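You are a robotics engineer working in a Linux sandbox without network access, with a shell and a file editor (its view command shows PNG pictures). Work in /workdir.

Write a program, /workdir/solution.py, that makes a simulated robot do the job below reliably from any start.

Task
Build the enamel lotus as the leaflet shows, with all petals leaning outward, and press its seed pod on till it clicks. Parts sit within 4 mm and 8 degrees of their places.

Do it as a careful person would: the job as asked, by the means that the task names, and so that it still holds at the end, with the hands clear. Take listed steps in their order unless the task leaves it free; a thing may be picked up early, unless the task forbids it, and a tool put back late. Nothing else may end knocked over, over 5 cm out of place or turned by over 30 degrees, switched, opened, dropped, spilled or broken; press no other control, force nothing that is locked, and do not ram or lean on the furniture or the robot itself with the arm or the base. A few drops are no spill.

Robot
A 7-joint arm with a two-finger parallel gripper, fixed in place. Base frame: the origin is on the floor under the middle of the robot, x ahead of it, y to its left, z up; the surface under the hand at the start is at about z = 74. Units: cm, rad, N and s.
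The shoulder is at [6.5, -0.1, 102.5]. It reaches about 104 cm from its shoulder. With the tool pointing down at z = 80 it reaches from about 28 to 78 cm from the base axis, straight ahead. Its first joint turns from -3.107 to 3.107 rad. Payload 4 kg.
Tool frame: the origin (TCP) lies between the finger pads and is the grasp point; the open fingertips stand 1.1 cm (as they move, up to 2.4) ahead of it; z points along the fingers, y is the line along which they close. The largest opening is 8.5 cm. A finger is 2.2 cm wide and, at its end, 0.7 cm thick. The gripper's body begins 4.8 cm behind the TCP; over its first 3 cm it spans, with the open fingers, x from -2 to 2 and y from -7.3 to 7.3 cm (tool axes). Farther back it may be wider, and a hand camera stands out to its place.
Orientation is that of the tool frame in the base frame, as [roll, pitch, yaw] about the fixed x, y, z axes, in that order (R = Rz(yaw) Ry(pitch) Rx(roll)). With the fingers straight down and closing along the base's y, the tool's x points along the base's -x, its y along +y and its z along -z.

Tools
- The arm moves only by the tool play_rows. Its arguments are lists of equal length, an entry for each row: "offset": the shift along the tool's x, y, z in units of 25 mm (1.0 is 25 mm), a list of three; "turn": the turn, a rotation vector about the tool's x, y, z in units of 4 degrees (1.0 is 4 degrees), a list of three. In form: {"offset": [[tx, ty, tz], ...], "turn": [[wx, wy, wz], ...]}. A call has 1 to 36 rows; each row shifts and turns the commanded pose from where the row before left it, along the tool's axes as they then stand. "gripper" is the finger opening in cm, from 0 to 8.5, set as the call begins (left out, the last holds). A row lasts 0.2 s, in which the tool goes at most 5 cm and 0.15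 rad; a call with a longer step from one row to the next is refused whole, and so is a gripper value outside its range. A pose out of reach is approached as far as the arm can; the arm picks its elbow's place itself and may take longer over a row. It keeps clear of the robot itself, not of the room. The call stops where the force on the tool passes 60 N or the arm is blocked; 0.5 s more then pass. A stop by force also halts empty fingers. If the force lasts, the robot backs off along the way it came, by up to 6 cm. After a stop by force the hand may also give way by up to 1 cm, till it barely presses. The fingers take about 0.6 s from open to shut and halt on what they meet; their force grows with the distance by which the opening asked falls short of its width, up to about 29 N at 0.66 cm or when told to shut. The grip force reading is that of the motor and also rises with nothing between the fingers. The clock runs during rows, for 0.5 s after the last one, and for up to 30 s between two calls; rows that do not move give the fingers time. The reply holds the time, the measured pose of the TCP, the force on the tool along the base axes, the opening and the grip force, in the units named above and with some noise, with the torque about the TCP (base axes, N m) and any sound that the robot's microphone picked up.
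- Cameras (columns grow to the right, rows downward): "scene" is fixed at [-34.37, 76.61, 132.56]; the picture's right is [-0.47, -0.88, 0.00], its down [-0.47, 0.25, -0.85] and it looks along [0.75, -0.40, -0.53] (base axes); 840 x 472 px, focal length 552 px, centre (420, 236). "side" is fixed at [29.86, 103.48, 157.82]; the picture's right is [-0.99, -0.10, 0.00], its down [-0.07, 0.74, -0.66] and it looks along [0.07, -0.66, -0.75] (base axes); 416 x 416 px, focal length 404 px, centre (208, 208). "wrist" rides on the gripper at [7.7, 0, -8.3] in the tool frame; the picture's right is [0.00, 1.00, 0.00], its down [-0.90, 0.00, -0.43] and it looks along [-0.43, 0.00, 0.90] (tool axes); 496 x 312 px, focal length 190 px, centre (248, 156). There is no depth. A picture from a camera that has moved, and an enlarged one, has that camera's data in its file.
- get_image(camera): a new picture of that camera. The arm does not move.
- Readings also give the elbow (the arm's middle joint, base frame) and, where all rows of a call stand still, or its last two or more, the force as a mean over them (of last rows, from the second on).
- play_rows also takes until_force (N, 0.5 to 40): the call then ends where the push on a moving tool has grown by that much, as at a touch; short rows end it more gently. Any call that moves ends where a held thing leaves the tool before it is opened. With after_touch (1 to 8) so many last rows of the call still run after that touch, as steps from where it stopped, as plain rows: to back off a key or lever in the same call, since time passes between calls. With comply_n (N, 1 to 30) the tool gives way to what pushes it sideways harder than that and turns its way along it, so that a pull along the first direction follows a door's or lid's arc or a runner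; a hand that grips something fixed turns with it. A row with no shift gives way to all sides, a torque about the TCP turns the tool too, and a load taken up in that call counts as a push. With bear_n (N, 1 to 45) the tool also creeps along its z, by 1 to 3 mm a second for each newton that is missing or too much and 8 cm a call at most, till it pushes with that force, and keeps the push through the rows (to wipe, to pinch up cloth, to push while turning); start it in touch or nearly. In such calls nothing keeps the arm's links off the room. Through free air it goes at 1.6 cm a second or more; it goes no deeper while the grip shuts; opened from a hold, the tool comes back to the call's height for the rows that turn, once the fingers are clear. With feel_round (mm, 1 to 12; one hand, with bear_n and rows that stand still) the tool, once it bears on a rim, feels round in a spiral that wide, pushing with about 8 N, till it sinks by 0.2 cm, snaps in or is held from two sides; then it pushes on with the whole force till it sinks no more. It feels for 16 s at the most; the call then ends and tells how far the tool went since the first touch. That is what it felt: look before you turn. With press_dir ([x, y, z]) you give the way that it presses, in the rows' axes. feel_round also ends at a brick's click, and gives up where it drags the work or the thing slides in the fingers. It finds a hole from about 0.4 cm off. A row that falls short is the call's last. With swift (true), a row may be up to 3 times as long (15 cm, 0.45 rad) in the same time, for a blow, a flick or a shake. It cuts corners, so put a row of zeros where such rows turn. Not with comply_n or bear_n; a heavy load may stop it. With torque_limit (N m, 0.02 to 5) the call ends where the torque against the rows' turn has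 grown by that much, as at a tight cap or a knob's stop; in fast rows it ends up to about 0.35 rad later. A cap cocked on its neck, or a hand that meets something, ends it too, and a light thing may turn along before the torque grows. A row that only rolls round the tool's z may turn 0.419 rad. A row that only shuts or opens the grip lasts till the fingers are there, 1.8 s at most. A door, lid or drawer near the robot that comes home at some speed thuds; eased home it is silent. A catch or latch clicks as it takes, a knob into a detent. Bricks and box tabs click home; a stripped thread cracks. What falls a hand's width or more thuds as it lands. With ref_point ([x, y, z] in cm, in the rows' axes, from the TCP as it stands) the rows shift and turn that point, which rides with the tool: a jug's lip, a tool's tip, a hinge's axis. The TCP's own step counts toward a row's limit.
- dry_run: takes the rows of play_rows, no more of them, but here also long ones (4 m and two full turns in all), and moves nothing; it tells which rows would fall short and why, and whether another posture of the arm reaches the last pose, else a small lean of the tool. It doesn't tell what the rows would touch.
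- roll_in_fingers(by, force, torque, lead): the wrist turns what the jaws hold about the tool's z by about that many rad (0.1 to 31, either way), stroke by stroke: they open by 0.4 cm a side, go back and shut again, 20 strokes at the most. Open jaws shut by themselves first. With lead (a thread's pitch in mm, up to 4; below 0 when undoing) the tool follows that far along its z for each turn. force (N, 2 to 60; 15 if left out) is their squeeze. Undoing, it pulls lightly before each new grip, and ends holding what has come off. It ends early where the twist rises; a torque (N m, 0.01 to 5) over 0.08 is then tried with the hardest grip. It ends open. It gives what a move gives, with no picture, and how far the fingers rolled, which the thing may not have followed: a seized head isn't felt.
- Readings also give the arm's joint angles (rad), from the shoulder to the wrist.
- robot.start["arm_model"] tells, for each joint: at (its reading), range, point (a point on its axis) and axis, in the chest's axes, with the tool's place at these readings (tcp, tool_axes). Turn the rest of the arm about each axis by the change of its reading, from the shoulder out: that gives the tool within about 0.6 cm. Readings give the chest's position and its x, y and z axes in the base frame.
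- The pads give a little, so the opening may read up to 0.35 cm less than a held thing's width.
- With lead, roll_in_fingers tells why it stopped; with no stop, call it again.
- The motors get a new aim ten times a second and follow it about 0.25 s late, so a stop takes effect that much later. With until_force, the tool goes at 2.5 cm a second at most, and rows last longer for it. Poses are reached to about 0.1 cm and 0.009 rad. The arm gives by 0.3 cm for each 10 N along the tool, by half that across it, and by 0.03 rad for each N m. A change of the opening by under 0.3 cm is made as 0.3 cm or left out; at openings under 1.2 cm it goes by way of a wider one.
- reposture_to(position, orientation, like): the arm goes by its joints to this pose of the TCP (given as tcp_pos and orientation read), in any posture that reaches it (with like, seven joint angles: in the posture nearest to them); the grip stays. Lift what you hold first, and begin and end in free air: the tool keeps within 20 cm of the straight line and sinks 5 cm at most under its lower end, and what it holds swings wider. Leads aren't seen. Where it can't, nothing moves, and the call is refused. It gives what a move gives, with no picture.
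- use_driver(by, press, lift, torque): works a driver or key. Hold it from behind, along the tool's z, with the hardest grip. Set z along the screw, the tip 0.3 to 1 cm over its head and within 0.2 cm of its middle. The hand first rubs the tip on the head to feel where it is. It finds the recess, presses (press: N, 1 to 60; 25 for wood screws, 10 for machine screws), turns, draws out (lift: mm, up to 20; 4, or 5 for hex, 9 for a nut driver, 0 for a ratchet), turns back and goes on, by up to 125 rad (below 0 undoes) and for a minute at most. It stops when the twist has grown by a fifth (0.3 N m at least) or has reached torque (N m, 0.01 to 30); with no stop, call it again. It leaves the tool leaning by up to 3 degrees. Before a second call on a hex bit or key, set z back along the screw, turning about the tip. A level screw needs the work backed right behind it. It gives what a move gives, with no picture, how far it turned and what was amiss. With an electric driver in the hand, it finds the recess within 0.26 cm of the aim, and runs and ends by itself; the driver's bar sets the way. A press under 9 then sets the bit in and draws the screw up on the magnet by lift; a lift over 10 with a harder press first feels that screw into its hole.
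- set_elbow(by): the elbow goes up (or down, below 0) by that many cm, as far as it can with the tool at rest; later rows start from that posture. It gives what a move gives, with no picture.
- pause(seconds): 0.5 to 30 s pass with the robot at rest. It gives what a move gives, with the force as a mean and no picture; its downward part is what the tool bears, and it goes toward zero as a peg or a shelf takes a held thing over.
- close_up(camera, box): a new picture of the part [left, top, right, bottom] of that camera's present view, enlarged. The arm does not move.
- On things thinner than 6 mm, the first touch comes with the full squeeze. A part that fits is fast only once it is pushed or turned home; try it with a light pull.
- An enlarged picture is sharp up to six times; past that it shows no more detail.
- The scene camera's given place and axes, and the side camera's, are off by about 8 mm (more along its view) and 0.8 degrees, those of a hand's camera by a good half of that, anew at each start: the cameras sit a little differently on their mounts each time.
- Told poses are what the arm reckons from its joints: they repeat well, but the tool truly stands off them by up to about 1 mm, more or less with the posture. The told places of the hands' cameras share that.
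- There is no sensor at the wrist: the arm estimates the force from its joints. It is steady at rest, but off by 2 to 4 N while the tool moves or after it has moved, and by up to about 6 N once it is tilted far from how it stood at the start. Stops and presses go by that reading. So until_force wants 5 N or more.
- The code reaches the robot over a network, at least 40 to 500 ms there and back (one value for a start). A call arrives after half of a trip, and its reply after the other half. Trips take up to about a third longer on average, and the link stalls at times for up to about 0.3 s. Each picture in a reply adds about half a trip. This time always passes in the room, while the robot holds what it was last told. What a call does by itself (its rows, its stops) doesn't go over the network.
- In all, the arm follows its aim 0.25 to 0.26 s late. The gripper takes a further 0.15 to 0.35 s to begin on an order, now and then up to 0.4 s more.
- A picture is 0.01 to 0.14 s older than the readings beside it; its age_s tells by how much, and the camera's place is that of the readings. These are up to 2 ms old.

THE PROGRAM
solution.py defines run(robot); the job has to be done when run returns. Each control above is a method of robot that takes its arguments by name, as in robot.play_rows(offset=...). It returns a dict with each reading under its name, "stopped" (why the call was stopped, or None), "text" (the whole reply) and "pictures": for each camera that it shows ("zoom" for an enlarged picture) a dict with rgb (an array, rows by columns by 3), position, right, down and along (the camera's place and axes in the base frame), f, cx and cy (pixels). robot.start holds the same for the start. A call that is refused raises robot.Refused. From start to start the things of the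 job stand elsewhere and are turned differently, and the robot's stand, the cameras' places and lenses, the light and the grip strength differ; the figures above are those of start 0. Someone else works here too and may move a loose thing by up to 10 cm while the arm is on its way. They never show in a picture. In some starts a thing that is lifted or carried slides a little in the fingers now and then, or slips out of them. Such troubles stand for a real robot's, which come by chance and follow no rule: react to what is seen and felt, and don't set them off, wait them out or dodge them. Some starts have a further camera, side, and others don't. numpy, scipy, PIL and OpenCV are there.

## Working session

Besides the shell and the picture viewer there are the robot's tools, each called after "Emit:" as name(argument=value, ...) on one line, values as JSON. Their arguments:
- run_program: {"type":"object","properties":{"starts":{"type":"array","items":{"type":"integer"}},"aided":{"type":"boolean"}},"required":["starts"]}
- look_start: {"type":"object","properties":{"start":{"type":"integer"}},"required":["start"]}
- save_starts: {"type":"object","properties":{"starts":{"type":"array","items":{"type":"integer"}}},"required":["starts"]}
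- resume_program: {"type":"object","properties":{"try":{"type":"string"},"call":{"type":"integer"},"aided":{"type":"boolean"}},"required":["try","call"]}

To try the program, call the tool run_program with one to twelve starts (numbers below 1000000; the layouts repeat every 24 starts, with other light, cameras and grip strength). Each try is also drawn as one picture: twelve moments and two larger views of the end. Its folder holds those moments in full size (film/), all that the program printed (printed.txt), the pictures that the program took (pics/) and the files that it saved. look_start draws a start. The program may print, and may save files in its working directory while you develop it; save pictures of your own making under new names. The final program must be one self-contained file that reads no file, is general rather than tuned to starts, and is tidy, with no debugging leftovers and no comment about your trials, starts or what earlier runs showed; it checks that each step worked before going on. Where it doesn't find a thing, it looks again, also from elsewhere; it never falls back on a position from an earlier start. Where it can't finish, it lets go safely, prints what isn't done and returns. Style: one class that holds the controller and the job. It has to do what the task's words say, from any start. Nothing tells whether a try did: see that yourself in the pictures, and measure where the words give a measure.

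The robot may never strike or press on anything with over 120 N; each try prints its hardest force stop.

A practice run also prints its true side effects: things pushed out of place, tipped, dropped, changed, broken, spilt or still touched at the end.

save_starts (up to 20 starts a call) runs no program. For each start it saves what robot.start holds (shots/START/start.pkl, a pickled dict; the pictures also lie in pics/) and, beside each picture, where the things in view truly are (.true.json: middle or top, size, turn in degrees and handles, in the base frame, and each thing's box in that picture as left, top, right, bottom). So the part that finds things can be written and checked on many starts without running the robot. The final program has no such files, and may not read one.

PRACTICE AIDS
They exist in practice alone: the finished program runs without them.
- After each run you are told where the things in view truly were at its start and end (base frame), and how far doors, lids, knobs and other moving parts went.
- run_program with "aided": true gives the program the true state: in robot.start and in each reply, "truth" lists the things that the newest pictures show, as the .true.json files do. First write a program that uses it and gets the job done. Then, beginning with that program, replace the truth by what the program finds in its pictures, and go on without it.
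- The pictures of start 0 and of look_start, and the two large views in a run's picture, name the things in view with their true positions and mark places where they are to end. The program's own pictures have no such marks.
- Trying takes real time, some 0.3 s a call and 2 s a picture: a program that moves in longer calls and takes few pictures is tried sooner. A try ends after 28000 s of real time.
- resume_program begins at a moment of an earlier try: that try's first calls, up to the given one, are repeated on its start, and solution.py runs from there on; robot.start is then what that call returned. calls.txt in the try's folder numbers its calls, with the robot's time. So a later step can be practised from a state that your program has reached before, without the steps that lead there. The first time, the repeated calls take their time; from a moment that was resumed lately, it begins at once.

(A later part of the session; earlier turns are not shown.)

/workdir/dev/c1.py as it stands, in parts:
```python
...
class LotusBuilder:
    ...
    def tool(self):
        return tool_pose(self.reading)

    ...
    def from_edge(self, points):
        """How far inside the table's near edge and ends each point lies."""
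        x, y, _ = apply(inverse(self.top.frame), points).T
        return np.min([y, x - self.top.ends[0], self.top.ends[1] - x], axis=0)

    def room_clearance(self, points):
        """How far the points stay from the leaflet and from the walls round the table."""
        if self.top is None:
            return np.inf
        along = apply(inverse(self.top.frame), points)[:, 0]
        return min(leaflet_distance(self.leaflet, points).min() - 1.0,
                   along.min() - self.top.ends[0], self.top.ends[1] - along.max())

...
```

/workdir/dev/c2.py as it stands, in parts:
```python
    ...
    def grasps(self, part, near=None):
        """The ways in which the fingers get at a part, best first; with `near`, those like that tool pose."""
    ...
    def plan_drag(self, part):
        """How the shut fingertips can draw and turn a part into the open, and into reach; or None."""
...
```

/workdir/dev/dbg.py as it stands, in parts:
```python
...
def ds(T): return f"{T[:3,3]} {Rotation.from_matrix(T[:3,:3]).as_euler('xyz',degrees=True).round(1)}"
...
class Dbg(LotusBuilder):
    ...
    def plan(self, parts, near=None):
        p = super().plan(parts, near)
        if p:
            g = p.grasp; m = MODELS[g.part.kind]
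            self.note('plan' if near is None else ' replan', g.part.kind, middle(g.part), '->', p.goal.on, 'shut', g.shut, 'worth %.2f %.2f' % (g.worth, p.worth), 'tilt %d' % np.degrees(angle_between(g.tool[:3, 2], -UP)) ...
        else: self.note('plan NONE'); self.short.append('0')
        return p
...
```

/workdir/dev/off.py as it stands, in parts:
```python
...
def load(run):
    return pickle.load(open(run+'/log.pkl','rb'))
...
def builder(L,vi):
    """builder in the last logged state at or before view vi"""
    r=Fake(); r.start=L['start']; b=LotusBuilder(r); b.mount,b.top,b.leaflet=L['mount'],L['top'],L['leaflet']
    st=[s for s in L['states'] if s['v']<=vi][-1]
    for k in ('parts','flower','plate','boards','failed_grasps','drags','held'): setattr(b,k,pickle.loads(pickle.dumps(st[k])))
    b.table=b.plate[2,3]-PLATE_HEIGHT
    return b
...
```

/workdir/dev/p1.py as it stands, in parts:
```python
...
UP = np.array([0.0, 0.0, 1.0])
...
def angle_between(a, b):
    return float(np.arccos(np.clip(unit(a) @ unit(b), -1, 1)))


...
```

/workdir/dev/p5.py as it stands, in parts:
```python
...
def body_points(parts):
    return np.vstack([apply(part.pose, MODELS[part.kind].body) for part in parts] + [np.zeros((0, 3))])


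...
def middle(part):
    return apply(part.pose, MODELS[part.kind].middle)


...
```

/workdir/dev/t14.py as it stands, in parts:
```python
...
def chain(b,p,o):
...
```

```bash
cd /workdir && cat dev/c3.py
```

```text
    # ------------------------------------------------------------ keeping track of the parts

    def examine(self, centre, half):
        """Looks at a place on the table from three sides and renews what is known of the boards and parts there."""
        centre = np.r_[centre[:2], self.table]
        views = self.views_round(centre, half)
        for k, board in enumerate(self.boards):
            if np.linalg.norm(board[:3, 3] - centre) < half + BOARD_HALF:
                self.boards[k] = self.sight_board(views, board)

        def here(point):
            return (np.linalg.norm(point[:2] - centre[:2]) < 1.25 * half and point[2] < self.table + PLATE_HEIGHT
                    and self.from_stand(point) > 5 and leaflet_distance(self.leaflet, point[None])[0] > 0.5)

        return self.note_parts(views, self.table + np.arange(0.3, 6, 0.5), here)

    def sight_board(self, views, board):
        """A board's pose by these views. It is sought round about where it doesn't show in its place."""
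        others = self.other_points()
        T, share = fit_outline(views, board, BOARD_OUTLINE, COARSE, ON_TABLE, others)
        if share < 0.35:
            T = find_board(views, board[:3, 3], 12, heading(board[:, 0]))[0]
            T, share = fit_outline(views, T, BOARD_OUTLINE, (1.2, 1.0) + COARSE, ON_TABLE, others)
        return T if share > 0.5 and sum(in_frame(view, T[None, :3, 3])[0] for view in views) else board

    def note_parts(self, views, heights, here):
        """Replaces the loose parts that are `here` by those that the views show. Gives the doubtful places."""
        elsewhere = [part for part in self.parts
                     if not (here(middle(part)) and all(in_frame(view, middle(part)[None])[0] for view in views))]
        found, doubts = find_parts(views, heights, here, elsewhere + self.seated_parts())
        for part in found:
            self.settle(part)
            part.came_to = next((old.came_to for old in self.parts
                                 if np.linalg.norm(middle(old) - middle(part)) < 2.5), None)
        self.parts = elsewhere + found
        return doubts

    def count(self, kind):
        return sum(part.kind == kind for part in self.parts + self.seated_parts())

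    def search(self, kinds):
        """Goes over the table till all parts of these kinds are accounted for."""
        stand = apply(inverse(self.top.frame), self.plate[:3, 3])[0]
        places = [(board[:3, 3], 21) for board in self.boards]
        places += [(apply(self.top.frame, [stand + x, y, 0]), 21) for y in (14, 38) for x in (0, -24, 24, -50, 50)]
        while places and any(self.count(kind) < WANTED[kind] for kind in kinds):
            centre, half = places.pop(0)
            doubts = self.examine(centre, half)
            if half > 20:
                places[1:1] = [(doubt, 9) for doubt in doubts[:1]]

    def renew(self, view, part):
        """Fits a part and its neighbours anew to a close view. Tells whether it lies as it was thought to."""
        for other in sorted(self.parts, key=lambda p: np.linalg.norm(middle(p) - middle(part))):
            if np.linalg.norm(middle(other) - middle(part)) < 9:
                fit, free = (fit_part([view], other.kind, other.pose, self.other_points(other), COARSE[1:] + FINE[2:],
                                      freedom) for freedom in (ON_TABLE, UPRIGHT if other.kind == "pod" else ANYHOW))
                if free.share > fit.share + 0.2:  # One view tells height and tilt less well than three did.
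                    fit = free
                    self.settle(fit, unit(view.camera[:3, 3] - middle(fit)))
                if free.share > LEAST_SHARE[other.kind] and alike(fit, other, 0.9, 0.25):
                    other.pose = fit.pose
                elif other is part:
                    return False
        return True

    # ------------------------------------------------------------ keeping track of the flower

    def next_kind(self):
        """The kind of part that the leaflet asks for next, or None."""
        return next((kind for kind, k in SEATS if (kind, k) not in self.flower), None)

    def sits(self, part, key, play=0.35):
        """Whether a part, as measured, is down in this seat and leans as it should."""
        seat = Record(kind=key[0], pose=self.plate @ SEATS[key])
        return part.kind == seat.kind and alike(part, seat, 1.2, 0.25) and abs(part.pose[2, 3] - seat.pose[2, 3]) < play

    def find_seated(self, views, key, play=0.35):
        """The part that the views show in this seat, or None."""
        others = body_points(self.parts + self.seated_parts(but=key))
        fit = fit_part(views, key[0], self.plate @ SEATS[key], others, COARSE[2:] + FINE[2:])
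        return fit if fit.share > 0.45 and self.sits(fit, key, play) else None

    def sight_stand(self, views, hidden):
        """Corrects the plate's pose by these views. Tells whether the stand is where it was, as far as they show."""
        free = np.array([(self.plate @ SEATS[key])[:3, 3] for key in SEATS if key not in self.flower] + [UP])
        slots = np.any([in_sight(view, free, hidden) for view in views], axis=0).sum()
        outline = plate_outline(self.flower)
        if sum(points_in_sight(view, self.plate, outline, hidden) for view in views) < 25:
            return True
        plate, share = fit_outline(views, self.plate, outline, FINE, ON_TABLE if slots > 3 else SHIFTING, hidden)
        if share > 0.5:
            self.plate = plate
        return share > 0.5 or (len(self.flower) > 2 and any(self.find_seated(views, key, 0.6) for key in self.flower))

    def centre_plate(self, parts):
        """Shifts and turns the plate's pose under those of these parts that stand in its slots."""
        petals = [part for part in parts if in_slot(part, self.plate[2, 3])]
        if len(petals) > 2:
            self.plate = plate_under(petals, self.plate)

    def follow_stand(self):
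        """Finds the stand again after it was moved: by the petals on it, or by its plate."""
        last = self.plate[:3, 3]
        found = find_parts(self.views_round(last, 18), last[2] + np.arange(0.5, 3, 0.5),
                           lambda point: self.from_stand(point) < 20)[0]
        petals = [part for part in found if in_slot(part, last[2])]
        if petals:
            guess = petals[0].pose @ inverse(SEATS[petals[0].kind, 0])
            self.plate = plate_under(petals, flat_pose(np.r_[guess[:2, 3], last[2]], heading(guess[:, 0])))
        else:
            self.find_stand()
            self.plate[2, 3] = last[2]
        self.flower = set()

    def inspect_flower(self):
        """Looks at the stand from three sides, and notes what sits in its place and what lies loose on it."""
        views = self.views_round(self.plate[:3, 3] + 2 * UP, 10)
        if not self.sight_stand(views, self.other_points()):
            self.follow_stand()
            views = self.views_round(self.plate[:3, 3] + 2 * UP, 10)
        seats = [key for key in SEATS if key[0] in PETALS or self.clicked]
        for _ in range(2):
            seated = {key: part for key in seats if (part := self.find_seated(views, key))}
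            self.flower = set(seated)
            self.note_parts(views, self.plate[2, 3] + np.arange(0.3, 8, 0.6),
                            lambda point: self.from_stand(point) < 11 and point[2] > self.plate[2, 3])
            self.centre_plate([*seated.values(), *self.parts])
            self.flower |= {key for key in seats for part in self.parts if self.sits(part, key)}
            self.parts = [part for part in self.parts if not any(self.sits(part, key) for key in seats)]
        self.sight_stand(views, self.other_points())
        self.flower_in_doubt = False

    # ------------------------------------------------------------ the part in the fingers

    def feel_held(self):
        self.rest()
        if self.reading["grip_width"] < self.held.shut - 1.0:
            raise RuntimeError("the part has left the fingers")

    def look_at_held(self, also=None):
        """A close view of the part in the fingers, with room for a place near it."""
        self.feel_held()
        centre = apply(self.tool @ self.held.grip, 0.8 * MODELS[self.held.kind].middle)
        return self.look(centre if also is None else (3 * centre + also) / 4, 5.5)

    def fit_held(self, view):
        """How the part lies in the fingers, by its painted edges in one view."""
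        held, view = self.held, from_tool(view)
        pads = (fingertip(held.shut) - 0.5) * UP
        best = Record(share=0.0)
        for slide, pitch in product(((0, 0, 0), (0, 0, 0.8), (0.8, 0, 0), (-0.8, 0, 0)),
                                    (0, 0.3, -0.3, 0.6, -0.6, 1.0, -1.0, 1.5, -1.5)):
            R = rot([0, pitch, 0])
            fit = fit_part([view], held.kind, pose(R, pads - R @ pads + slide) @ held.grip,
                           free=PIVOTING if held.kind == "pod" else ANYHOW)
            best = max(best, fit, key=lambda candidate: candidate.share)
            if best.share > 0.7 or (best.share > 0.55 and pitch < 0):
                break
        if best.share < LEAST_SHARE[held.kind]:
            raise RuntimeError("the part in the fingers can't be made out")
        if held.kind == "pod":  # One view tells its tilt less well than the way it lay before.
            fit = fit_part([view], held.kind, held.grip, free=SLIDING)
            return fit.pose if fit.share > best.share - 0.12 else best.pose
        return best.pose

    def check_held(self):
        """Looks how the part lies in the fingers, where the camera can tell."""
        self.feel_held()
        if in_plain_view(self.held.kind, self.held.grip, self.held.shut):
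            self.sight_held(self.look_at_held())

    def sight_held(self, view):
        """Measures how the part lies in the fingers. A petal's tab is fitted to earlier views as well."""
        held, rough, view = self.held, self.fit_held(view), from_tool(view)
        held.rough = rough
        if held.kind == "pod":  # Its spin doesn't count.
            R = held.grip[:3, :3]
            held.grip = pose(R @ toward(rough[:3, 2] @ R), rough[:3, 3])
            return
        held.sightings = [(v, then) for v, then in held.sightings if turn_between(then, rough) < 0.25][:3]
        held.sightings.append((view, rough))
        views = [carried(v, rough @ inverse(then)) if apparent_shift(v, OUTLINES[held.kind], rough, then) > 0.06 else v
                 for v, then in held.sightings]
        held.grip = fit_outline(views, rough, STEM_OUTLINES[held.kind], CLOSE)[0]

    def held_points(self):
        return apply(self.tool @ self.held.grip, MODELS[self.held.kind].body)

    def holding_at(self, goal, rise):
        """The tool's pose that holds the part so far over a goal."""
        return shifted(goal.pose, rise * UP) @ inverse(self.held.grip)

    # ------------------------------------------------------------ taking

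    def go(self, target, **options):
        if not self.move(target, **options):
            raise RuntimeError("the hand did not get where it was sent")

    def come_near(self, part, hover, posture):
        """Takes the hand to a pose near a part and looks. Tells whether the part is still there."""
        self.travel(self.lifted(hover), posture)
        self.go(hover, until_force=12)
        if self.renew(self.look(middle(part), 7), part):
            return True
        self.look_again(middle(part), 14)
        return False

    def look_again(self, place, half):
        self.flower_in_doubt |= bool(self.from_stand(place) < 11)
        self.examine(place, half)

    def fetch(self, kind):
        """Takes up the part of this kind that is best to be had, or draws one into the open."""
        if not any(part.kind == kind for part in self.parts):
            self.search([kind])
        parts = [part for part in self.parts if part.kind == kind]
        if not parts:
            self.flower_in_doubt = True
            raise RuntimeError(f"a {NAMES[kind]} is not to be found")
        plan = self.plan(parts)
        drag = None if plan and plan.ease > LEAST_EASE else next(filter(None, map(self.plan_drag, parts)), None)
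        if drag and (plan is None or sum(np.linalg.norm(spot - drag.spot) < 5 for spot, _ in self.drags) < 2):
            self.drag(drag)
        elif plan:
            self.take(plan)
        else:
            self.look_again(middle(parts[0]), 9)
            raise RuntimeError(f"no {NAMES[kind]} can be got at")

    def take(self, plan):
        grasp, part = plan.grasp, plan.grasp.part
        self.grip(grasp.shut + JAW_GAP)
        tried = grasp.tool
        if not self.come_near(part, shifted(tried, -BACK_OFF * tried[:3, 2]), plan.posture):
            return
        plan = self.plan([part], near=tried)
        self.failed_grasps.append(tried)
        if plan is None:
            return
        grasp = plan.grasp
        self.go(shifted(grasp.tool, -2.5 * grasp.tool[:3, 2]), gripper=grasp.shut + JAW_GAP)
        self.move(grasp.tool, step=0.4, until_force=8)
        width = self.grip(0) if np.linalg.norm(self.tool[:3, 3] - grasp.tool[:3, 3]) < 0.25 else 0.0
        if not grasp.shut - 0.7 < width < grasp.shut + 0.6:
            self.let_go(grasp.shut + JAW_GAP)
            self.look_again(middle(part), 9)
            raise RuntimeError(f"the fingers did not close on the {NAMES[part.kind]}")
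        self.parts = [other for other in self.parts if other is not part]
        grip = inverse(self.tool) @ part.pose
        self.held = Record(kind=part.kind, shut=grasp.shut, grip=grip, rough=grip, sightings=[],
                           came_from=part.came_to, setbacks=0)
        self.go(shifted(self.aim, 3 * UP), step=0.5)
        self.failed_grasps.pop()
        self.go(self.lifted(self.aim))

    def drag(self, drag):
        """Puts the shut fingertips lightly on a part and draws it along."""
        self.grip(0)
        if not self.come_near(drag.part, shifted(drag.tool, BACK_OFF * UP), drag.posture):
            return
        self.drags.append((drag.spot, drag.way))
        self.go(shifted(drag.tool, 0.8 * UP), until_force=8)
        self.move(shifted(drag.tool, -0.8 * UP), step=0.1, until_force=5)
        self.move(drag.motion @ self.aim, step=0.25, bear_n=9, press_dir=self.down)
        self.move(shifted(self.aim, 3 * UP), step=0.6)
        self.rest()
        self.look_again(drag.spot + DRAG_LENGTH / 2 * drag.way, 9)

    def let_go(self, opening):
        """Opens the fingers a little and draws them back."""
        self.grip(min(opening, WIDE_OPEN))
        self.held = None
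        self.move(shifted(self.aim, -2.0 * self.aim[:3, 2]), step=0.5)
        self.move(shifted(self.aim, (2 - BACK_OFF) * self.aim[:3, 2]), step=1.5)

    # ------------------------------------------------------------ placing

    def deliver(self):
        """Takes the part in the fingers to the best place that its hold allows."""
        held = self.held
        if held.setbacks > 3:
            self.put_away()
            return
        self.check_held()
        goals = self.goals(held.kind, held.came_from)
        if held.setbacks > 1 or self.flower_in_doubt or held.kind != self.next_kind():
            goals = [goal for goal in goals if goal.on == "table"]
        placing = self.best_placing(held.grip, held.shut, goals)
        if placing is None:
            self.put_away()
            return
        goal = placing.goal
        hover = self.lifted(self.holding_at(goal, 5))
        if goal.on in ("table", "end"):
            self.travel(hover, placing.posture)
            self.set_down(goal)
            return
        planned = Record(kind=held.kind, pose=held.grip)
        self.travel(self.vantage(hover, goal, placing.posture), placing.posture)
        self.check_held()
        if not alike(planned, Record(kind=held.kind, pose=held.grip), 1.0, 0.25):
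            raise RuntimeError("the part has slid in the fingers")
        self.sight_goal(goal)
        self.travel(self.lifted(self.holding_at(goal, 5)), placing.posture)
        if held.kind == "pod":
            self.press_on(goal)
        else:
            self.insert(goal)
        self.let_go(self.reading["grip_width"] + RELEASE_GAP + 0.1)
        if goal.on == "rack":
            self.parts.append(Record(kind=held.kind, pose=goal.pose @ SAG, came_to="rack"))
        else:
            self.flower.add(goal.key)
            view = self.look(apply(goal.pose, MODELS[held.kind].middle), 6.5)
            self.flower_in_doubt = not self.find_seated([view], goal.key, 0.6) or self.next_kind() != held.kind

    def vantage(self, hover, goal, posture):
        """A pose near `hover` from which the camera sees the surroundings of a goal past the hand and the part."""
        view = make_view(self.robot.start["pictures"]["wrist"], hand=self.hand)
        patch = level_cells(goal.pose[:3, 3], 4.0, 1.0).reshape(-1, 3)
        body = apply(self.held.grip, MODELS[self.held.kind].body)

        def worth(shift):
            view.tool = self.lifted(shifted(hover, shift))
            view.camera = view.tool @ WRIST_CAMERA
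            if solve_arm(self.chain, view.tool, posture, 0.2) is None or self.clearance(view.tool) < 0:
                return -1.0
            overhang = max(0, 5 - self.from_edge(view.tool[None, :3, 3])[0])
            return in_sight(view, patch, apply(view.tool, body)).mean() - 0.03 * (np.linalg.norm(shift) + overhang)

        return self.lifted(shifted(hover, max(grid(*[(0, -4, 4, -8, 8, -12, 12)] * 2, [0.0]), key=worth)))

    def sight_goal(self, goal):
        """Corrects a goal by where the stand or the rack shows from above it."""
        view = self.look(goal.pose[:3, 3], 11)
        hidden = np.vstack([self.other_points(), self.held_points()])
        if goal.on == "stand":
            local = inverse(self.plate) @ goal.pose
            if not self.sight_stand([view], hidden):
                self.flower_in_doubt = True
                raise RuntimeError("the stand is not where it was")
            goal.pose = self.plate @ local
        else:
            board = self.boards[goal.key]
            T, share = fit_outline([view], board, BOARD_OUTLINE, COARSE[1:] + FINE[2:], ON_TABLE, hidden)
            if points_in_sight(view, board, BOARD_OUTLINE, hidden) < 40:
                return
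            if share < 0.35:
                self.held.setbacks += 1
                raise RuntimeError("the rack is not where it was")
            goal.pose, self.boards[goal.key] = T @ inverse(board) @ goal.pose, T

    def line_up(self, goal, height):
        """Brings the part's lower end to just over a slot or the peg, looking as it goes."""
        for rise in (2.2, 0.9):
            self.go(self.holding_at(goal, height + rise), step=1.2, until_force=10)
            view = self.look_at_held(goal.pose[:3, 3])
            self.sight_held(view)
            if self.held.kind in PETALS:
                hidden = np.vstack([self.other_points(), self.held_points()])
                T, share = fit_outline([view], goal.pose, SLOT_OUTLINE, (0.45,) + FINE, SHIFTING, hidden)
                goal.pose = T if share > 0.75 else goal.pose

    def push_tab(self, goal, depth, aside, force):
        """Lowers the tab into its slot. Gives the depth that it has reached by the picture."""
        held = self.held
        self.move(shifted(self.holding_at(goal, TAB_LENGTH - depth), aside), step=0.15, until_force=force)
        view = self.look_at_held(goal.pose[:3, 3])
        slid = apply(self.fit_held(view), TAB_END) - apply(held.rough, TAB_END)
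        return goal.pose[2, 3] - apply(view.tool, apply(held.grip, TAB_END) + slid)[2]

    def insert(self, goal):
        """Puts the petal's tab into a slot. Where it meets the slot's edge, it is tried again a little aside."""
        for nudge in NUDGES:
            self.line_up(goal, TAB_LENGTH)
            aside = goal.pose[:3, :2] @ nudge
            self.go(shifted(self.holding_at(goal, TAB_LENGTH + 0.45), aside), step=0.5)
            if self.push_tab(goal, 0.8, aside, 6) > 0.5 and self.push_tab(goal, TAB_LENGTH - 0.05, aside, 10) > 1.0:
                return
            self.go(shifted(self.aim, 1.5 * UP), step=0.4)
        self.flower_in_doubt |= goal.on == "stand"
        raise RuntimeError("the tab does not find its slot")

    def press_on(self, goal):
        """Presses the pod onto its peg till it clicks."""
        for force in (25, 35, 45):
            self.line_up(goal, PEG_HEIGHT)
            self.go(self.holding_at(goal, PEG_HEIGHT + 0.3), step=0.5)
            self.move(self.holding_at(goal, 0.0), step=0.15, until_force=6)
            if (self.tool @ self.held.grip)[2, 3] > goal.pose[2, 3] + PEG_HEIGHT / 2:
                self.stay(3, bear_n=force, feel_round=5, press_dir=self.down)
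            on_peg = (self.tool @ self.held.grip)[2, 3] < goal.pose[2, 3] + PEG_HEIGHT / 2
            if on_peg and not self.heard_click:
                self.stay(10, bear_n=force, press_dir=self.down)
            self.clicked = on_peg and self.heard_click
            if self.clicked:
                return
            self.move(shifted(self.aim, 2 * UP), step=0.3, until_force=10)
            self.rest()
        raise RuntimeError("the seed pod does not click")

    def set_down(self, goal):
        kind = self.held.kind
        self.check_held()
        self.go(self.holding_at(goal, 2.5), until_force=10)
        self.check_held()
        self.go(self.holding_at(goal, 1.0), step=1.0)
        self.move(self.holding_at(goal, 0.0), step=0.2, until_force=6)
        self.let_go(self.reading["grip_width"] + JAW_GAP)
        self.parts.append(Record(kind=kind, pose=goal.pose, came_to=goal.on))
        if goal.on == "table":
            self.examine(middle(self.parts[-1]), 8)

    def put_away(self):
        """Lowers whatever the fingers hold, however it lies in them, onto a free spot and lets go."""
        for spot, _ in self.free_spots():
            T = pose(rot([0, 0, heading(self.chain.shoulder - spot)]) @ rot([0, np.pi, 0]),
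                     spot + (fingertip(0.0) + 0.3) * UP)
            posture = posture_along(self.chain, [shifted(T, 18 * UP), T])
            if posture is not None:
                self.travel(shifted(T, 18 * UP), posture)
                self.move(shifted(T, 7 * UP))
                self.move(T, step=0.3, until_force=6)
                self.let_go(self.reading["grip_width"] + 2)
                self.examine(spot, 10)
                return
        raise RuntimeError("there is no free spot for the part")

    # ------------------------------------------------------------ the job

    def recover(self):
        """After a setback: gets clear, and looks for the part if it has fallen."""
        place = self.tool[:3, 3]
        self.move(self.lifted(self.aim), step=1.5)
        if self.held and self.grip(0) < self.held.shut - 1.0:
            self.held = None
            self.flower_in_doubt |= bool(self.from_stand(place) < 20)
            self.examine(place, 16)
        elif self.held:
            self.held.setbacks += 1

    def build(self):
        """Works through the leaflet. It ends with the flower checked, or when steps bring no more progress."""
        self.calibrate()
        self.survey_room()
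        self.search(MODELS)
        most, idle, troubled = 0, 0, False
        while idle < PATIENCE:
            try:
                if troubled:
                    troubled = False
                    self.recover()
                elif self.held:
                    self.deliver()
                elif self.flower_in_doubt:
                    self.inspect_flower()
                elif self.next_kind():
                    self.fetch(self.next_kind())
                else:
                    return
            except RuntimeError as setback:
                print(f"Setback: {setback}.")
                troubled = True
            idle = 0 if len(self.flower) > most else idle + 1
            most = max(most, len(self.flower))
        raise RuntimeError("repeated attempts brought no progress")

    def finish(self):
        """Lets go of anything still held, takes the hand clear and tells what is not done."""
        try:
            if self.held:
                self.put_away()
            self.move(self.raised(self.lifted(self.aim), 8))
        except (RuntimeError, self.robot.Refused) as setback:
            print(f"The hand could not be taken clear: {setback}.")
        missing = [f"{count} x {NAMES[kind]}" for kind in WANTED
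                   if (count := WANTED[kind] - sum(key[0] == kind for key in self.flower))]
        print(f"Not in place: {', '.join(missing)}." if missing else "The lotus is built and its pod has clicked.")


def run(robot):
    builder = LotusBuilder(robot)
    try:
        builder.build()
    except (RuntimeError, robot.Refused) as setback:
        print(f"Giving up: {setback}.")
    builder.finish()
```

```bash
cd /workdir && cat dev/c1.py dev/off.py dev/dbg.py
```

```text
# ---------------------------------------------------------------- the controller and the job

class LotusBuilder:
    """Finds the stand and the parts, and builds the lotus. A setback is raised as RuntimeError."""

    def __init__(self, robot):
        self.robot = robot
        self.chain = arm_chain(robot.start)
        self.reading = robot.start
        self.aim = tool_pose(robot.start)
        self.settled = True
        self.random = np.random.default_rng(1)
        self.mount, self.camera_places = np.eye(4), []
        self.table = TABLE_HEIGHT
        self.plate = self.leaflet = self.top = self.held = None
        self.boards, self.parts, self.failed_grasps, self.drags = [], [], [], []
        self.flower, self.flower_in_doubt, self.clicked = set(), False, False

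    # ------------------------------------------------------------ moving

    @property
    def tool(self):
        return tool_pose(self.reading)

    @property
    def hand(self):
        opening = float(np.clip(round(self.reading["grip_width"], 1), 0, WIDE_OPEN))
        return hand_boxes(opening, opening)

    @property
    def down(self):
        """Straight down, in the tool's axes."""
        return (-self.aim[2, :3]).tolist()

    @property
    def heard_click(self):
        return any(sound in str(self.reading.get("heard")) for sound in ("snap", "click"))

    def play(self, offsets, turns, **options):
        self.reading = self.robot.play_rows(offset=offsets, turn=turns, **options)
        self.settled = False

    def move(self, target, step=3.0, **options):
        """Goes straight to a pose. Tells whether it got there without a stop."""
        start = self.aim
        turn, shift = rot_vector(start[:3, :3].T @ target[:3, :3]), target[:3, 3] - start[:3, 3]
        count = int(np.clip(np.ceil(max(np.linalg.norm(shift) / step, np.linalg.norm(turn) / 0.1)), 1, 36))
        offsets = [((start[:3, :3] @ rot(turn * k / count)).T @ shift / count / 2.5).tolist() for k in range(count)]
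        self.play(offsets, [(turn / count / rad(4)).tolist()] * count, **options)
        arrived = (not self.reading["stopped"] and np.linalg.norm(self.tool[:3, 3] - target[:3, 3]) < 0.7
                   and turn_between(self.tool, target) < 0.05)
        self.aim = target if arrived else self.tool
        return arrived

    def stay(self, rows, **options):
        self.play([[0, 0, 0]] * rows, [[0, 0, 0]] * rows, **options)

    def grip(self, opening):
        self.stay(5, gripper=float(opening))
        return self.reading["grip_width"]

    def rest(self):
        """Lets the arm come to rest, and takes its pose for the commanded one where the two have parted."""
        if not self.settled:
            self.reading = self.robot.pause(seconds=0.6)
            self.settled = True
            if np.linalg.norm(self.tool[:3, 3] - self.aim[:3, 3]) > 0.1 or turn_between(self.tool, self.aim) > 0.012:
                self.aim = self.tool

    def extent(self, T):
        """Points round the hand and what it holds."""
        held = [apply(self.held.grip, MODELS[self.held.kind].body[::6])] if self.held else []
        return apply(T, np.vstack([self.hand.corners, *held]))

    def headroom(self, T):
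        """How far the hand, and what it holds, stays above all that may stand on the table."""
        points = self.extent(T)
        roof = np.full(len(points), self.table + (6.0 if self.held else 10.0))
        tall = [(middle(part) + 4.5 * UP, 6) for part in self.parts]
        if self.plate is not None:
            tall.append((self.plate[:3, 3] + 7.7 * UP, 14))
        for top, radius in tall:
            beside = np.maximum(0, np.linalg.norm(points[:, :2] - top[:2], axis=1) - radius)
            roof = np.maximum(roof, top[2] - 1.5 * beside)
        return (points[:, 2] - roof).min()

    def clearance(self, T):
        return min(self.headroom(T), self.room_clearance(self.extent(T)) - 2)

    def from_edge(self, points):
        """How far inside the table's near edge and ends each point lies."""
        x, y, _ = apply(inverse(self.top.frame), points).T
        return np.min([y, x - self.top.ends[0], self.top.ends[1] - x], axis=0)

    def room_clearance(self, points):
        """How far the points stay from the leaflet and from the walls round the table."""
        if self.top is None:
            return np.inf
        along = apply(inverse(self.top.frame), points)[:, 0]
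        return min(leaflet_distance(self.leaflet, points).min() - 1.0,
                   along.min() - self.top.ends[0], self.top.ends[1] - along.max())

    def raised(self, T, rise):
        """A pose higher up, and nearer the robot where the arm would not reach that."""
        wrist = T[:3, 3] + rise * UP - WRIST_BACK * T[:3, 2] - self.chain.shoulder
        return shifted(T, rise * UP - max(0, np.linalg.norm(wrist) - 70) * 1.1 * level(heading(wrist)))

    def lifted(self, T, spare=1.0):
        """The pose raised till the arm can travel from it."""
        for _ in range(8):
            missing = spare - self.headroom(T)
            if missing < 0.05:
                break
            T = self.raised(T, min(missing, 3))
        return T

    def hub(self, q):
        """A posture over the table's near side, facing the same way as `q`."""
        return np.array([q[0], 0.35, 0, 1.45, 0, 1.3, np.clip(q[4] + q[6], -2.6, 2.6)])

    def exposure(self, T):
        """How far past the table's edge the part in the fingers could bounce, if it fell from here."""
        if not self.held:
            return 0.0
        place = apply(T @ self.held.grip, MODELS[self.held.kind].middle)
        return max(0.0, place[2] - self.table + 3 - self.from_edge(place[None])[0])

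    def fault(self, postures):
        """How much a way through these postures lacks in clearance, and how much more exposed it is than its ends."""
        steps = [forward(self.chain, q)[0] for a, b in zip(postures, postures[1:])
                 for q in np.linspace(a, b, int(np.abs(b - a).max() / 0.08) + 3)]
        clearances, exposures = np.array([(self.clearance(T), self.exposure(T)) for T in steps]).T
        return (10 * max(0, min(-0.5, *clearances[[0, -1]]) - clearances.min())
                + max(0, exposures.max() - exposures[[0, -1]].max() - 1))

    def halfway(self, here, there):
        """A posture between two others, on an arc round the arm's foot, with the hand low and over the table."""
        q = (here + there) / 2
        R = forward(self.chain, q)[0][:3, :3]
        ends = np.array([forward(self.chain, end)[0][:3, 3] - self.chain.shoulder for end in (here, there)])
        place = np.hypot(*ends.T[:2]).mean() * level(np.mean([heading(end) for end in ends])) + ends[:, 2].min() * UP
        choices = []
        for righted, inward in product((0, 0.3, 0.6), (0, 4, 8) if self.held else (0,)):
            T = pose(rot(righted * np.cross(R[:, 2], -UP)) @ R, self.chain.shoulder + place)
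            T = self.lifted(self.raised(shifted(T, inward * self.top.frame[:3, 1]) if inward else T, 0), 2.0)
            choices.append((10 * max(0, 1 - self.clearance(T)) + self.exposure(T) + 0.2 * inward + 4 * righted, T))
        solved = (solve_arm(self.chain, T, q) for _, T in sorted(choices, key=lambda choice: choice[0]))
        return next((exact for exact in solved if exact is not None), q)

    def low_route(self, here, there, splits):
        """Postures on a low way, which is halved till each piece is good."""
        if splits == 0 or self.fault([here, there]) == 0:
            return [there]
        q = self.halfway(here, there)
        return self.low_route(here, q, splits - 1) + self.low_route(q, there, splits - 1)

    def route(self, here, there):
        """The postures on a way that is clear of everything and carries a part low over the table."""
        routes = [self.low_route(here, there, 4 if self.held else 1)]
        if self.fault([here] + routes[0]) > 0:
            routes += [[self.hub((here + there) / 2), there], [self.hub(here), self.hub(there), there]]
        return min(routes, key=lambda route: self.fault([here] + route))

    def travel(self, target, posture):
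        """Goes by the joints, clear of everything, to a pose in free air."""
        if self.headroom(self.aim) < 0.5:
            self.move(self.lifted(self.aim))
        exact = solve_arm(self.chain, target, posture)
        posture = posture if exact is None else exact
        for q in self.route(np.array(self.reading["joint angles"]), posture)[:-1]:
            self.reposture(forward(self.chain, q)[0], q)
        self.reposture(target, posture)

    def reposture(self, target, posture, splits=2):
        """One move by the joints. If refused it is halved, and at last left to the arm's own choice."""
        like = {"like": [float(angle) for angle in posture]} if splits >= 0 else {}
        try:
            self.reading = self.robot.reposture_to(
                position=target[:3, 3].tolist(),
                orientation=Rotation.from_matrix(target[:3, :3]).as_euler("xyz").tolist(), **like)
        except self.robot.Refused as refusal:
            if splits < 0:
                raise RuntimeError(f"no way to a pose: {refusal}") from None
            if splits > 0:
                between = (np.array(self.reading["joint angles"]) + posture) / 2
                self.reposture(forward(self.chain, between)[0], between, splits - 1)
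            self.reposture(target, posture, splits - 1)
        self.settled = False
        if self.reading["stopped"] or np.linalg.norm(self.tool[:3, 3] - target[:3, 3]) > 1.0:
            self.aim = self.tool
            raise RuntimeError("the arm was stopped on its way")
        self.aim = target

    # ------------------------------------------------------------ looking

    def look(self, point=None, half=None):
        """A wrist picture: the whole view, or enlarged to `half` cm above and below a point."""
        self.rest()
        if point is None:
            picture = self.robot.get_image(camera="wrist")["pictures"]["wrist"]
        else:
            lens = self.robot.start["pictures"]["wrist"]
            size = np.array(lens["rgb"].shape[1::-1])
            local = apply(inverse(self.tool @ WRIST_CAMERA @ self.mount), point)
            depth = max(local[2], 2.0)
            reach = size / 2 * np.clip(2 * lens["f"] * half / depth / size[1], 1 / 6, 0.95)
            middle = np.clip(lens["f"] * local[:2] / depth + [lens["cx"], lens["cy"]], reach, size - reach)
            box = np.r_[middle - reach, middle + reach].round().astype(int).tolist()
            picture = self.robot.close_up(camera="wrist", box=box)["pictures"]["zoom"]
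        self.camera_places.append(apply(inverse(self.tool), picture["position"]))
        return make_view(picture, self.mount, self.hand, np.mean(self.camera_places, axis=0))

    def stand_off(self, target, distance, side, slant, spin, above=0.28):
        """Takes the camera to look at a point, as nearly as it can in the way asked. Tells whether it could.

        `side` and `spin` count from the heading toward the robot.
        """
        toward = heading(self.chain.shoulder - target)
        changes = grid(*[0.15 * np.arange(-4, 5)] * 2, [0.0, 0.25, 0.5])
        for change in changes[np.argsort(np.linalg.norm(changes, axis=1), kind="stable")]:
            lean = slant * level(toward + side) + change[0] * level(toward) + change[1] * level(toward + np.pi / 2)
            T = looking_pose(target, distance, heading(lean), np.linalg.norm(lean),
                             toward + spin * (1 - 2 * change[2]), above)
            posture = posture_along(self.chain, [T]) if self.clearance(T) > -0.5 else None
            if posture is not None:
                self.travel(T, posture)
                return True
        return False

    # ------------------------------------------------------------ finding the stand

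    def sight_plate(self, centre):
        """Looks closely at the plate near `centre`; gives the view and the plate's pose, or None."""
        view = self.look(centre, 10)
        plate, share = fit_outline([view], match_slots(view, centre), STAND_OUTLINE, FINE[:3] * 2 + FINE, UPRIGHT)
        return (view, plate) if share > 0.5 else None

    def find_stand(self):
        middle = np.r_[self.chain.shoulder[:2] + [45, 0], self.table + PLATE_HEIGHT]
        views = [make_view(picture) for picture in self.robot.start["pictures"].values()]
        for bearing in (0, 0.7, -0.7, 1.4, -1.4, None):
            for centre in green_discs(views, middle, 80):
                if self.stand_off(centre, 34, 0, 0.1, 0):
                    for disc in green_discs([self.look()], centre, 16)[:1]:
                        sighting = self.sight_plate(disc)
                        if sighting:
                            self.plate = sighting[1]
                            return
            if bearing is not None:
                self.stand_off(np.r_[self.chain.shoulder[:2], self.table] + 52 * level(bearing), 48, 0, 0.2, 0)
                views = [self.look()]
        raise RuntimeError("the stand was not found")

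    def calibrate(self):
        """Learns the wrist camera's mount, and the table's height, from the stand's slots."""
        for _ in range(3):
            self.find_stand()
            sightings = []
            for distance, side, slant, spin in ((23, 0, 0.3, 0), (23, -1.2, 0.1, -1.3), (40, -1.2, 0.2, -1.6),
                                                (23, 0.6, 0.45, -2.5), (23, 3.1, 0.2, 0), (23, -0.6, 0.45, 2.5),
                                                (40, 1.2, 0.2, 1.6), (23, 1.2, 0.1, 1.3)):
                if self.stand_off(self.plate[:3, 3], distance, side, slant, spin, above=0.05):
                    sightings.append(self.sight_plate(self.plate[:3, 3]))
            sightings = [sighting for sighting in sightings if sighting]
            if len(sightings) >= 5:
                mount, plate, miss = solve_mount(sightings, self.reading["grip_width"])
                if miss < 0.08:
                    self.mount, self.plate, self.table = mount, plate, plate[2, 3] - PLATE_HEIGHT
                    return
        raise RuntimeError("the wrist camera could not be calibrated on the stand")

    # ------------------------------------------------------------ finding the rest

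    def survey_room(self):
        """Finds the table's edges, the leaflet and the two boards. Gives the views that it took."""
        foot = np.r_[self.chain.shoulder[:2], self.table]
        stand = self.plate[:3, 3] - PLATE_HEIGHT * UP
        views = []
        for spread in (0.55, 0.9, 0.3):
            for bearing, reach, distance, slant, above in ((spread, 68, 54, 0.22, 0.2), (0, 68, 54, 0.22, 0.2),
                                                           (0, 85, 60, 0.6, 0.1), (-spread, 68, 54, 0.22, 0.2)):
                if self.stand_off(foot + reach * level(heading(stand - foot) + bearing), distance, 0, slant, 0, above):
                    views.append(self.look())
            top = find_table(views, stand)
            along, inward, yaw = top.frame[:3, 0], top.frame[:3, 1], heading(top.frame[:, 0])
            leaflet, likeness = find_leaflet(views, stand + 35 * inward, yaw)
            boards = [fit_outline(views, find_board(views, stand + side * 30 * along + 5 * inward, 22, yaw)[0],
                                  BOARD_OUTLINE, (1.2, 1.0) + COARSE[:5], ON_TABLE) for side in (-1, 1)]
            if likeness > 0.5 and min(share for _, share in boards) > 0.5:
                self.top, self.leaflet, self.boards = top, leaflet, [T for T, _ in boards]
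                return views
        raise RuntimeError("the boards and the leaflet were not all found")

    def views_round(self, centre, half):
        """Views of a place from three sides, enlarged to `half` cm round it."""
        return [self.look(centre, half) for side, spin in ((-1.9, -1.2), (0, 0), (1.9, 1.2))
                if self.stand_off(centre, 19 + half, side, 0.4, spin)]
import subprocess,os,glob,json,re,sys
exec(''.join(open(f'dev/{n}.py').read() for n in ('p1','p2','p3','p4','p5','p6','c1','c2','c3','dbg') if os.path.exists(f'dev/{n}.py')))
def load(run):
    return pickle.load(open(run+'/log.pkl','rb'))
def as_view(v,mount=None,gain=None):
    mount=v['mount'] if mount is None else mount; gain=v['gain'] if gain is None else gain
    o=float(np.clip(round(v['grip'],1),0,8.5))
    return Record(rgb=(v['rgb']*gain).astype('f4'),f=v['f'],centre=v['centre'],told=v['told'],camera=v['told']@mount,tool=v.get('tool',v['told']@inverse(WRIST_CAMERA)),hand=hand_boxes(o,o))
def truths(n):
    th={}
    for f in glob.glob(f'shots/{n%24}/pics/*.true.json'):
        for t in json.load(open(f))['things']: th[(t['name'],tuple(t['centre']))]=t
    return list(th.values())
def num(run): return int(run.rstrip('/').split('start')[-1])
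def draw(view,pts,col=(0,255,255),k=1,im=None):
    if im is None: im=cv2.resize(view.rgb.clip(0,255).astype('u1')[...,::-1].copy(),None,fx=k,fy=k,interpolation=cv2.INTER_CUBIC)
    if len(pts):
        for u in project(view,np.asarray(pts))[in_frame(view,np.asarray(pts))]: cv2.circle(im,tuple(((u+.5)*k*4-2).astype(int)),3,col,-1,cv2.LINE_AA,2)
    return im
def sheet(ims,cols,name='v/a.png'):
    ims=list(ims)
    while len(ims)%cols: ims.append(ims[0]*0)
    cv2.imwrite(name,np.vstack([np.hstack(ims[k:k+cols]) for k in range(0,len(ims),cols)]))
class Fake:
    Refused=type('Refused',(Exception,),{})
def builder(L,vi):
    """builder in the last logged state at or before view vi"""
    r=Fake(); r.start=L['start']; b=LotusBuilder(r); b.mount,b.top,b.leaflet=L['mount'],L['top'],L['leaflet']
    st=[s for s in L['states'] if s['v']<=vi][-1]
    for k in ('parts','flower','plate','boards','failed_grasps','drags','held'): setattr(b,k,pickle.loads(pickle.dumps(st[k])))
    b.table=b.plate[2,3]-PLATE_HEIGHT
    return b
def edges_image(view,T,outline,others=(),k=2,reach=.1):
    e=find_edges(view,T,outline,reach,others)
    if e is None: return draw(view,[],k=k)
    ok=e.found&(np.abs(e.miss/e.scale)<max(.04,.9/e.scale))
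    return draw(view,e.world[ok],(255,255,0),k,draw(view,e.world[~ok],(0,0,255),k))


import pickle, time, traceback, warnings
warnings.filterwarnings("ignore", "Gimbal")
np.set_printoptions(precision=2, suppress=True, linewidth=200)
def ds(T): return f"{T[:3,3]} {Rotation.from_matrix(T[:3,:3]).as_euler('xyz',degrees=True).round(1)}"
class Stop(Exception): pass
class Dbg(LotusBuilder):
    tag = ''; limit = 9999; maxset = 14
    def __init__(self, robot):
        self.log = []; self.lines = []; self.short = []; self.states = []; self.t0 = time.time(); self.nset = 0
        super().__init__(robot)
    def note(self, *a): self.lines.append(f"{self.reading['time_s']:.0f} v{len(self.log)-1} " + ' '.join(str(x) for x in a))
    def look(self, point=None, half=None):
        v = super().look(point, half)
        self.log.append(dict(tag=self.tag, rgb=v.rgb.astype('u1'), f=v.f, centre=v.centre, told=v.told, tool=v.tool, mount=self.mount, gain=1, grip=self.reading['grip_width'], t=self.reading['time_s'], truth=self.reading.get('truth'), fits=[]))
        return v
    def play(self, offsets, turns, **o):
        super().play(offsets, turns, **o); r = self.reading
        snd = [l for l in r['text'].split('\n') if any(w in l.lower() for w in ('sound', 'click', 'thud', 'heard', 'since'))]
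        if r['stopped'] or snd or 'bear_n' in o or o.get('gripper') == 0 or o.get('until_force', 99) < 10:
            self.note('  play', {k: v for k, v in o.items() if k != 'press_dir'}, 'stop:', str(r['stopped'])[:75], 'F', r['contact_force'], 'w', r['grip_width'], 'z', r['tcp_pos'][2], *snd)
    def move(self, target, step=3.0, **o):
        ok = super().move(target, step, **o); d = self.tool[:3, 3] - target[:3, 3]
        if not self.reading['stopped'] and (np.linalg.norm(d) > .2 or not ok): self.note('  OFF', ok, d, '%.3f' % turn_between(self.tool, target), np.array(self.reading['joint angles']), [l for l in self.reading['text'].split('\n') if 'short' in l])
        return ok
    def route(self, here, there):
        r = super().route(here, there)
        if self.held:
            S = [forward(self.chain, q)[0] for a, b in zip([here] + r, r) for q in np.linspace(a, b, 12)]; P = np.array(S)[:, :3, 3]
            self.note('  route', len(r), 'edge %.0f' % self.from_edge(P).min(), 'top %.0f' % P[:, 2].max(), 'clear %.1f' % min(map(self.clearance, S)))
        return r
    def reposture(self, *a, **k):
        try: super().reposture(*a, **k)
        except RuntimeError: self.note('  reposture', self.reading['stopped'], self.reading['tcp_pos']); raise
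    def tagged(name):
        def f(self, *a, **k):
            old, self.tag = self.tag, name
            if name in ('fetch', 'deliver', 'inspect_flower'):
                self.states.append(dict(v=len(self.log), name=name, held=self.held and Record(**{**vars(self.held), 'sightings': []}), **{k: pickle.loads(pickle.dumps(getattr(self, k))) for k in ('parts', 'flower', 'plate', 'boards', 'failed_grasps', 'drags')}))
                if len(self.states) > self.limit or self.nset > self.maxset: raise Stop()
            if name in ('insert', 'set_down', 'press_on'): self.short.append(self.held.kind[0] + a[0].on[0].upper() + 'c' * int(self.held.shut < 2)); self.note(name, self.held.kind, a[0].on, a[0].key, ds(a[0].pose), 'tilt %d' % np.degrees(angle_between(self.tool[:3, 2], -UP)))
            if name in ('drag', 'put_away', 'follow_stand'): self.nset += .5; self.short.append(name.upper()); self.note(name, *([a[0].spot, a[0].way, '%.0f' % np.degrees(heading(a[0].motion[:, 0])), 'tilt %d' % np.degrees(angle_between(a[0].tool[:3, 2], -UP)), ds(a[0].part.pose)] if a else []))
            try:
                r = getattr(LotusBuilder, name)(self, *a, **k)
                if name in ('examine', 'inspect_flower'): self.note(name, *a, ' '.join('%s%.2f' % (p.kind[0], getattr(p, 'share', 0)) for p in self.parts), 'flower', len(self.flower)); self.short.append(name[0])
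                return r
            except RuntimeError as e:
                if name in ('fetch', 'deliver', 'recover', 'inspect_flower'): self.note('SETBACK', e); self.short.append('!'); self.nset += 1
                raise
            finally: self.tag = old
        return f
    for _n in ('calibrate', 'survey_room', 'examine', 'fetch', 'deliver', 'insert', 'set_down', 'press_on', 'inspect_flower', 'drag', 'put_away', 'follow_stand', 'recover'):
        locals()[_n] = tagged(_n)
    def plan(self, parts, near=None):
        p = super().plan(parts, near)
        if p:
            g = p.grasp; m = MODELS[g.part.kind]
            self.note('plan' if near is None else ' replan', g.part.kind, middle(g.part), '->', p.goal.on, 'shut', g.shut, 'worth %.2f %.2f' % (g.worth, p.worth), 'tilt %d' % np.degrees(angle_between(g.tool[:3, 2], -UP)), 'grip', ds(g.grip))
        else: self.note('plan NONE'); self.short.append('0')
        return p
    def renew(self, view, part):
        old = part.pose; ok = super().renew(view, part); self.log[-1]['fits'].append((part.kind, part.pose))
        self.note(' renew', ok, middle(part) - apply(old, MODELS[part.kind].middle), '%.1f' % np.degrees(turn_between(old, part.pose)))
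        if not ok: self.short.append('?')
        return ok
    def sight_held(self, view):
        old = self.held.grip; super().sight_held(view); h = self.held; T = view.tool @ h.grip; self.log[-1]['fits'].append((h.kind, T))
        self.note('  held n%d %.2f' % (len(h.sightings), fit_part([view], h.kind, view.tool @ h.rough, (), FINE[-1:]).share), 'tab moved', apply(h.grip, TAB_END) - apply(old, TAB_END), 'turn', np.degrees(rot_vector(h.grip[:3, :3] @ old[:3, :3].T)).round(1), 'vs rough', apply(h.grip, TAB_END) - apply(h.rough, TAB_END))
    def sight_goal(self, goal):
        old = goal.pose; super().sight_goal(goal); self.note('  goal', (inverse(old) @ goal.pose)[:2, 3], '%.1f' % np.degrees(turn_between(old, goal.pose)))
    def line_up(self, goal, h):
        old = goal.pose; super().line_up(goal, h); self.log[-1]['goal'] = goal.pose; self.note('  slot', (inverse(old) @ goal.pose)[:2, 3])
    def push_tab(self, goal, depth, aside, force):
        r = (self.tool @ self.held.grip) if depth < 1 else None
        if depth < 1: self.rest(); r = (apply(inverse(goal.pose) @ self.tool @ self.held.grip, TAB_END) - aside @ goal.pose[:3, :3])[:2]
        d = super().push_tab(goal, depth, aside, force); self.note('  push', round(depth, 2), 'res', r, 'reached %.2f' % d); self.log[-1]['goal'] = goal.pose; self.log[-1]['fits'].append((self.held.kind, self.tool @ self.held.grip))
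        if d < depth - .33: self.short[-1] += 'x'
        return d
    def find_seated(self, views, key, play=0.35):
        ok = super().find_seated(views, key, play)
        if key in self.flower or ok:
            seat = self.plate @ SEATS[key]; fit = ok or fit_part(views, key[0], seat, body_points(self.parts + self.seated_parts(but=key)), COARSE[2:] + FINE[2:])
            l = f"{key} {bool(ok)} {fit.share:.2f} {ds(inverse(seat) @ fit.pose)}"
            if not any(l in x for x in self.lines[-12:]): self.note('  seated', l)
        return ok
    def dump(self, **more):
        open('notes.txt', 'w').write('\n'.join(self.lines) + '\n')
        pickle.dump(dict(views=self.log, states=self.states, mount=self.mount, plate=self.plate, boards=self.boards, top=self.top, leaflet=self.leaflet,
                         start={k: v for k, v in self.robot.start.items() if k != 'pictures'}, **more), open('log.pkl', 'wb'))
def run(robot):
    b = Dbg(robot)
    try: b.build()
    except Stop: print('STOP')
    except Exception: print(traceback.format_exc()[-500:])
    else: b.finish()
    print(' '.join(b.short), 'flower', len(b.flower), 'real', round(time.time() - b.t0)); b.dump()
```

```bash
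cd /workdir && export OMP_NUM_THREADS=1 && cat dev/t32.py && tail -30 runs/026_start19/notes.txt | cut -c1-220 && cat > dev/t34.py <<'EOF'
exec(open('dev/off.py').read())
L=load('runs/026_start19'); b=builder(L,215)
print([(p.kind,middle(p),ds(p.pose)) for p in b.parts], b.top.ends, b.chain.shoulder)
pod=[p for p in b.parts if p.kind=='pod'][0]
print('room',b.room_clearance(body_points([pod])), 'edge', b.from_edge(body_points([pod])).min())
t=time.time(); g=b.grasps(pod); print(len(g),time.time()-t)
p=b.plan([pod]); print(p and (p.worth,p.ease,p.goal.on,p.grasp.shut,np.degrees(angle_between(p.grasp.tool[:3,2],-UP))),time.time()-t)
d=b.plan_drag(pod); print(d and (d.way,np.degrees(angle_between(d.tool[:3,2],-UP)),d.posture),time.time()-t)
EOF
python3 dev/t34.py
```

```text
# offline: replay the planning at logged fetch states which led to drags
exec(open('dev/off.py').read())
for run in sys.argv[1:]:
    L=load('runs/'+run); N=open('runs/'+run+'/notes.txt').read().split('\n'); vs=[int(l.split()[1][1:]) for l in N if ' drag ' in l]; last=None
    for v in vs:
        b=builder(L,v+1); b.held=None; kind=b.next_kind(); P=[p for p in b.parts if p.kind==kind]; b.drags=[]; o=[]
        if not P or (last is not None and v-last<30 and len(vs)>3 and v!=vs[-1]): continue
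        last=v; t0=time.time()
        for _ in range(8):
            pl=b.plan(P)
            if pl and pl.ease>LEAST_EASE: o.append('PLAN %s %.1f'%(pl.goal.on,pl.worth)); break
            d=next(filter(None,map(b.plan_drag,P)),None)
            if not d: o.append('NONE'); break
            o.append('DRAG%s %d/%d/%d'%(d.spot[:2].round(),np.degrees(heading(d.way)),np.degrees(heading(d.motion[:,0])),np.degrees(angle_between(d.tool[:3,2],-UP)))); b.drags.append((d.spot,d.way)); d.part.pose=d.motion@d.part.pose; b.settle(d.part)
        print(run,v,kind,' '.join(o),'%.0fs'%(time.time()-t0),flush=True)
    del L
1931 v220 plan NONE
1951 v223 examine [97.35 -7.2  75.65] 9 p0.63 flower 10
1951 v223 SETBACK no seed pod can be got at
1953 v223 plan NONE
1973 v226 examine [97.31 -7.2  75.63] 9 p0.64 flower 10
1973 v226 SETBACK no seed pod can be got at
1975 v226 plan NONE
1995 v229 examine [97.37 -7.19 75.63] 9 p0.65 flower 10
1995 v229 SETBACK no seed pod can be got at
1997 v229 plan NONE
2017 v232 examine [97.34 -7.2  75.65] 9 p0.61 flower 10
2017 v232 SETBACK no seed pod can be got at
2019 v232 plan NONE
2040 v235 examine [97.35 -7.19 75.65] 9 p0.66 flower 10
2040 v235 SETBACK no seed pod can be got at
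2042 v235 plan NONE
2062 v238 examine [97.3  -7.17 75.62] 9 p0.65 flower 10
2062 v238 SETBACK no seed pod can be got at
2064 v238 plan NONE
2084 v241 examine [97.33 -7.19 75.65] 9 p0.62 flower 10
2084 v241 SETBACK no seed pod can be got at
2086 v241 plan NONE
2106 v244 examine [97.34 -7.18 75.66] 9 p0.63 flower 10
2106 v244 SETBACK no seed pod can be got at
2108 v244 plan NONE
2128 v247 examine [97.32 -7.19 75.65] 9 p0.63 flower 10
2128 v247 SETBACK no seed pod can be got at
2130 v247 plan NONE
2150 v250 examine [97.3  -7.19 75.66] 9 p0.65 flower 10
2150 v250 SETBACK no seed pod can be got at
[('pod', array([97.34, -7.19, 75.65]), '[97.87 -4.71 75.09] [ 77.5   7.1 -13.6]')] [-69.0, 59.0] [  6.02  -0.01 102.5 ]
room 3.5537539636562485 edge 3.5537539636562485
172 0.09205913543701172
None 0.31609344482421875
None 0.9272143840789795
```

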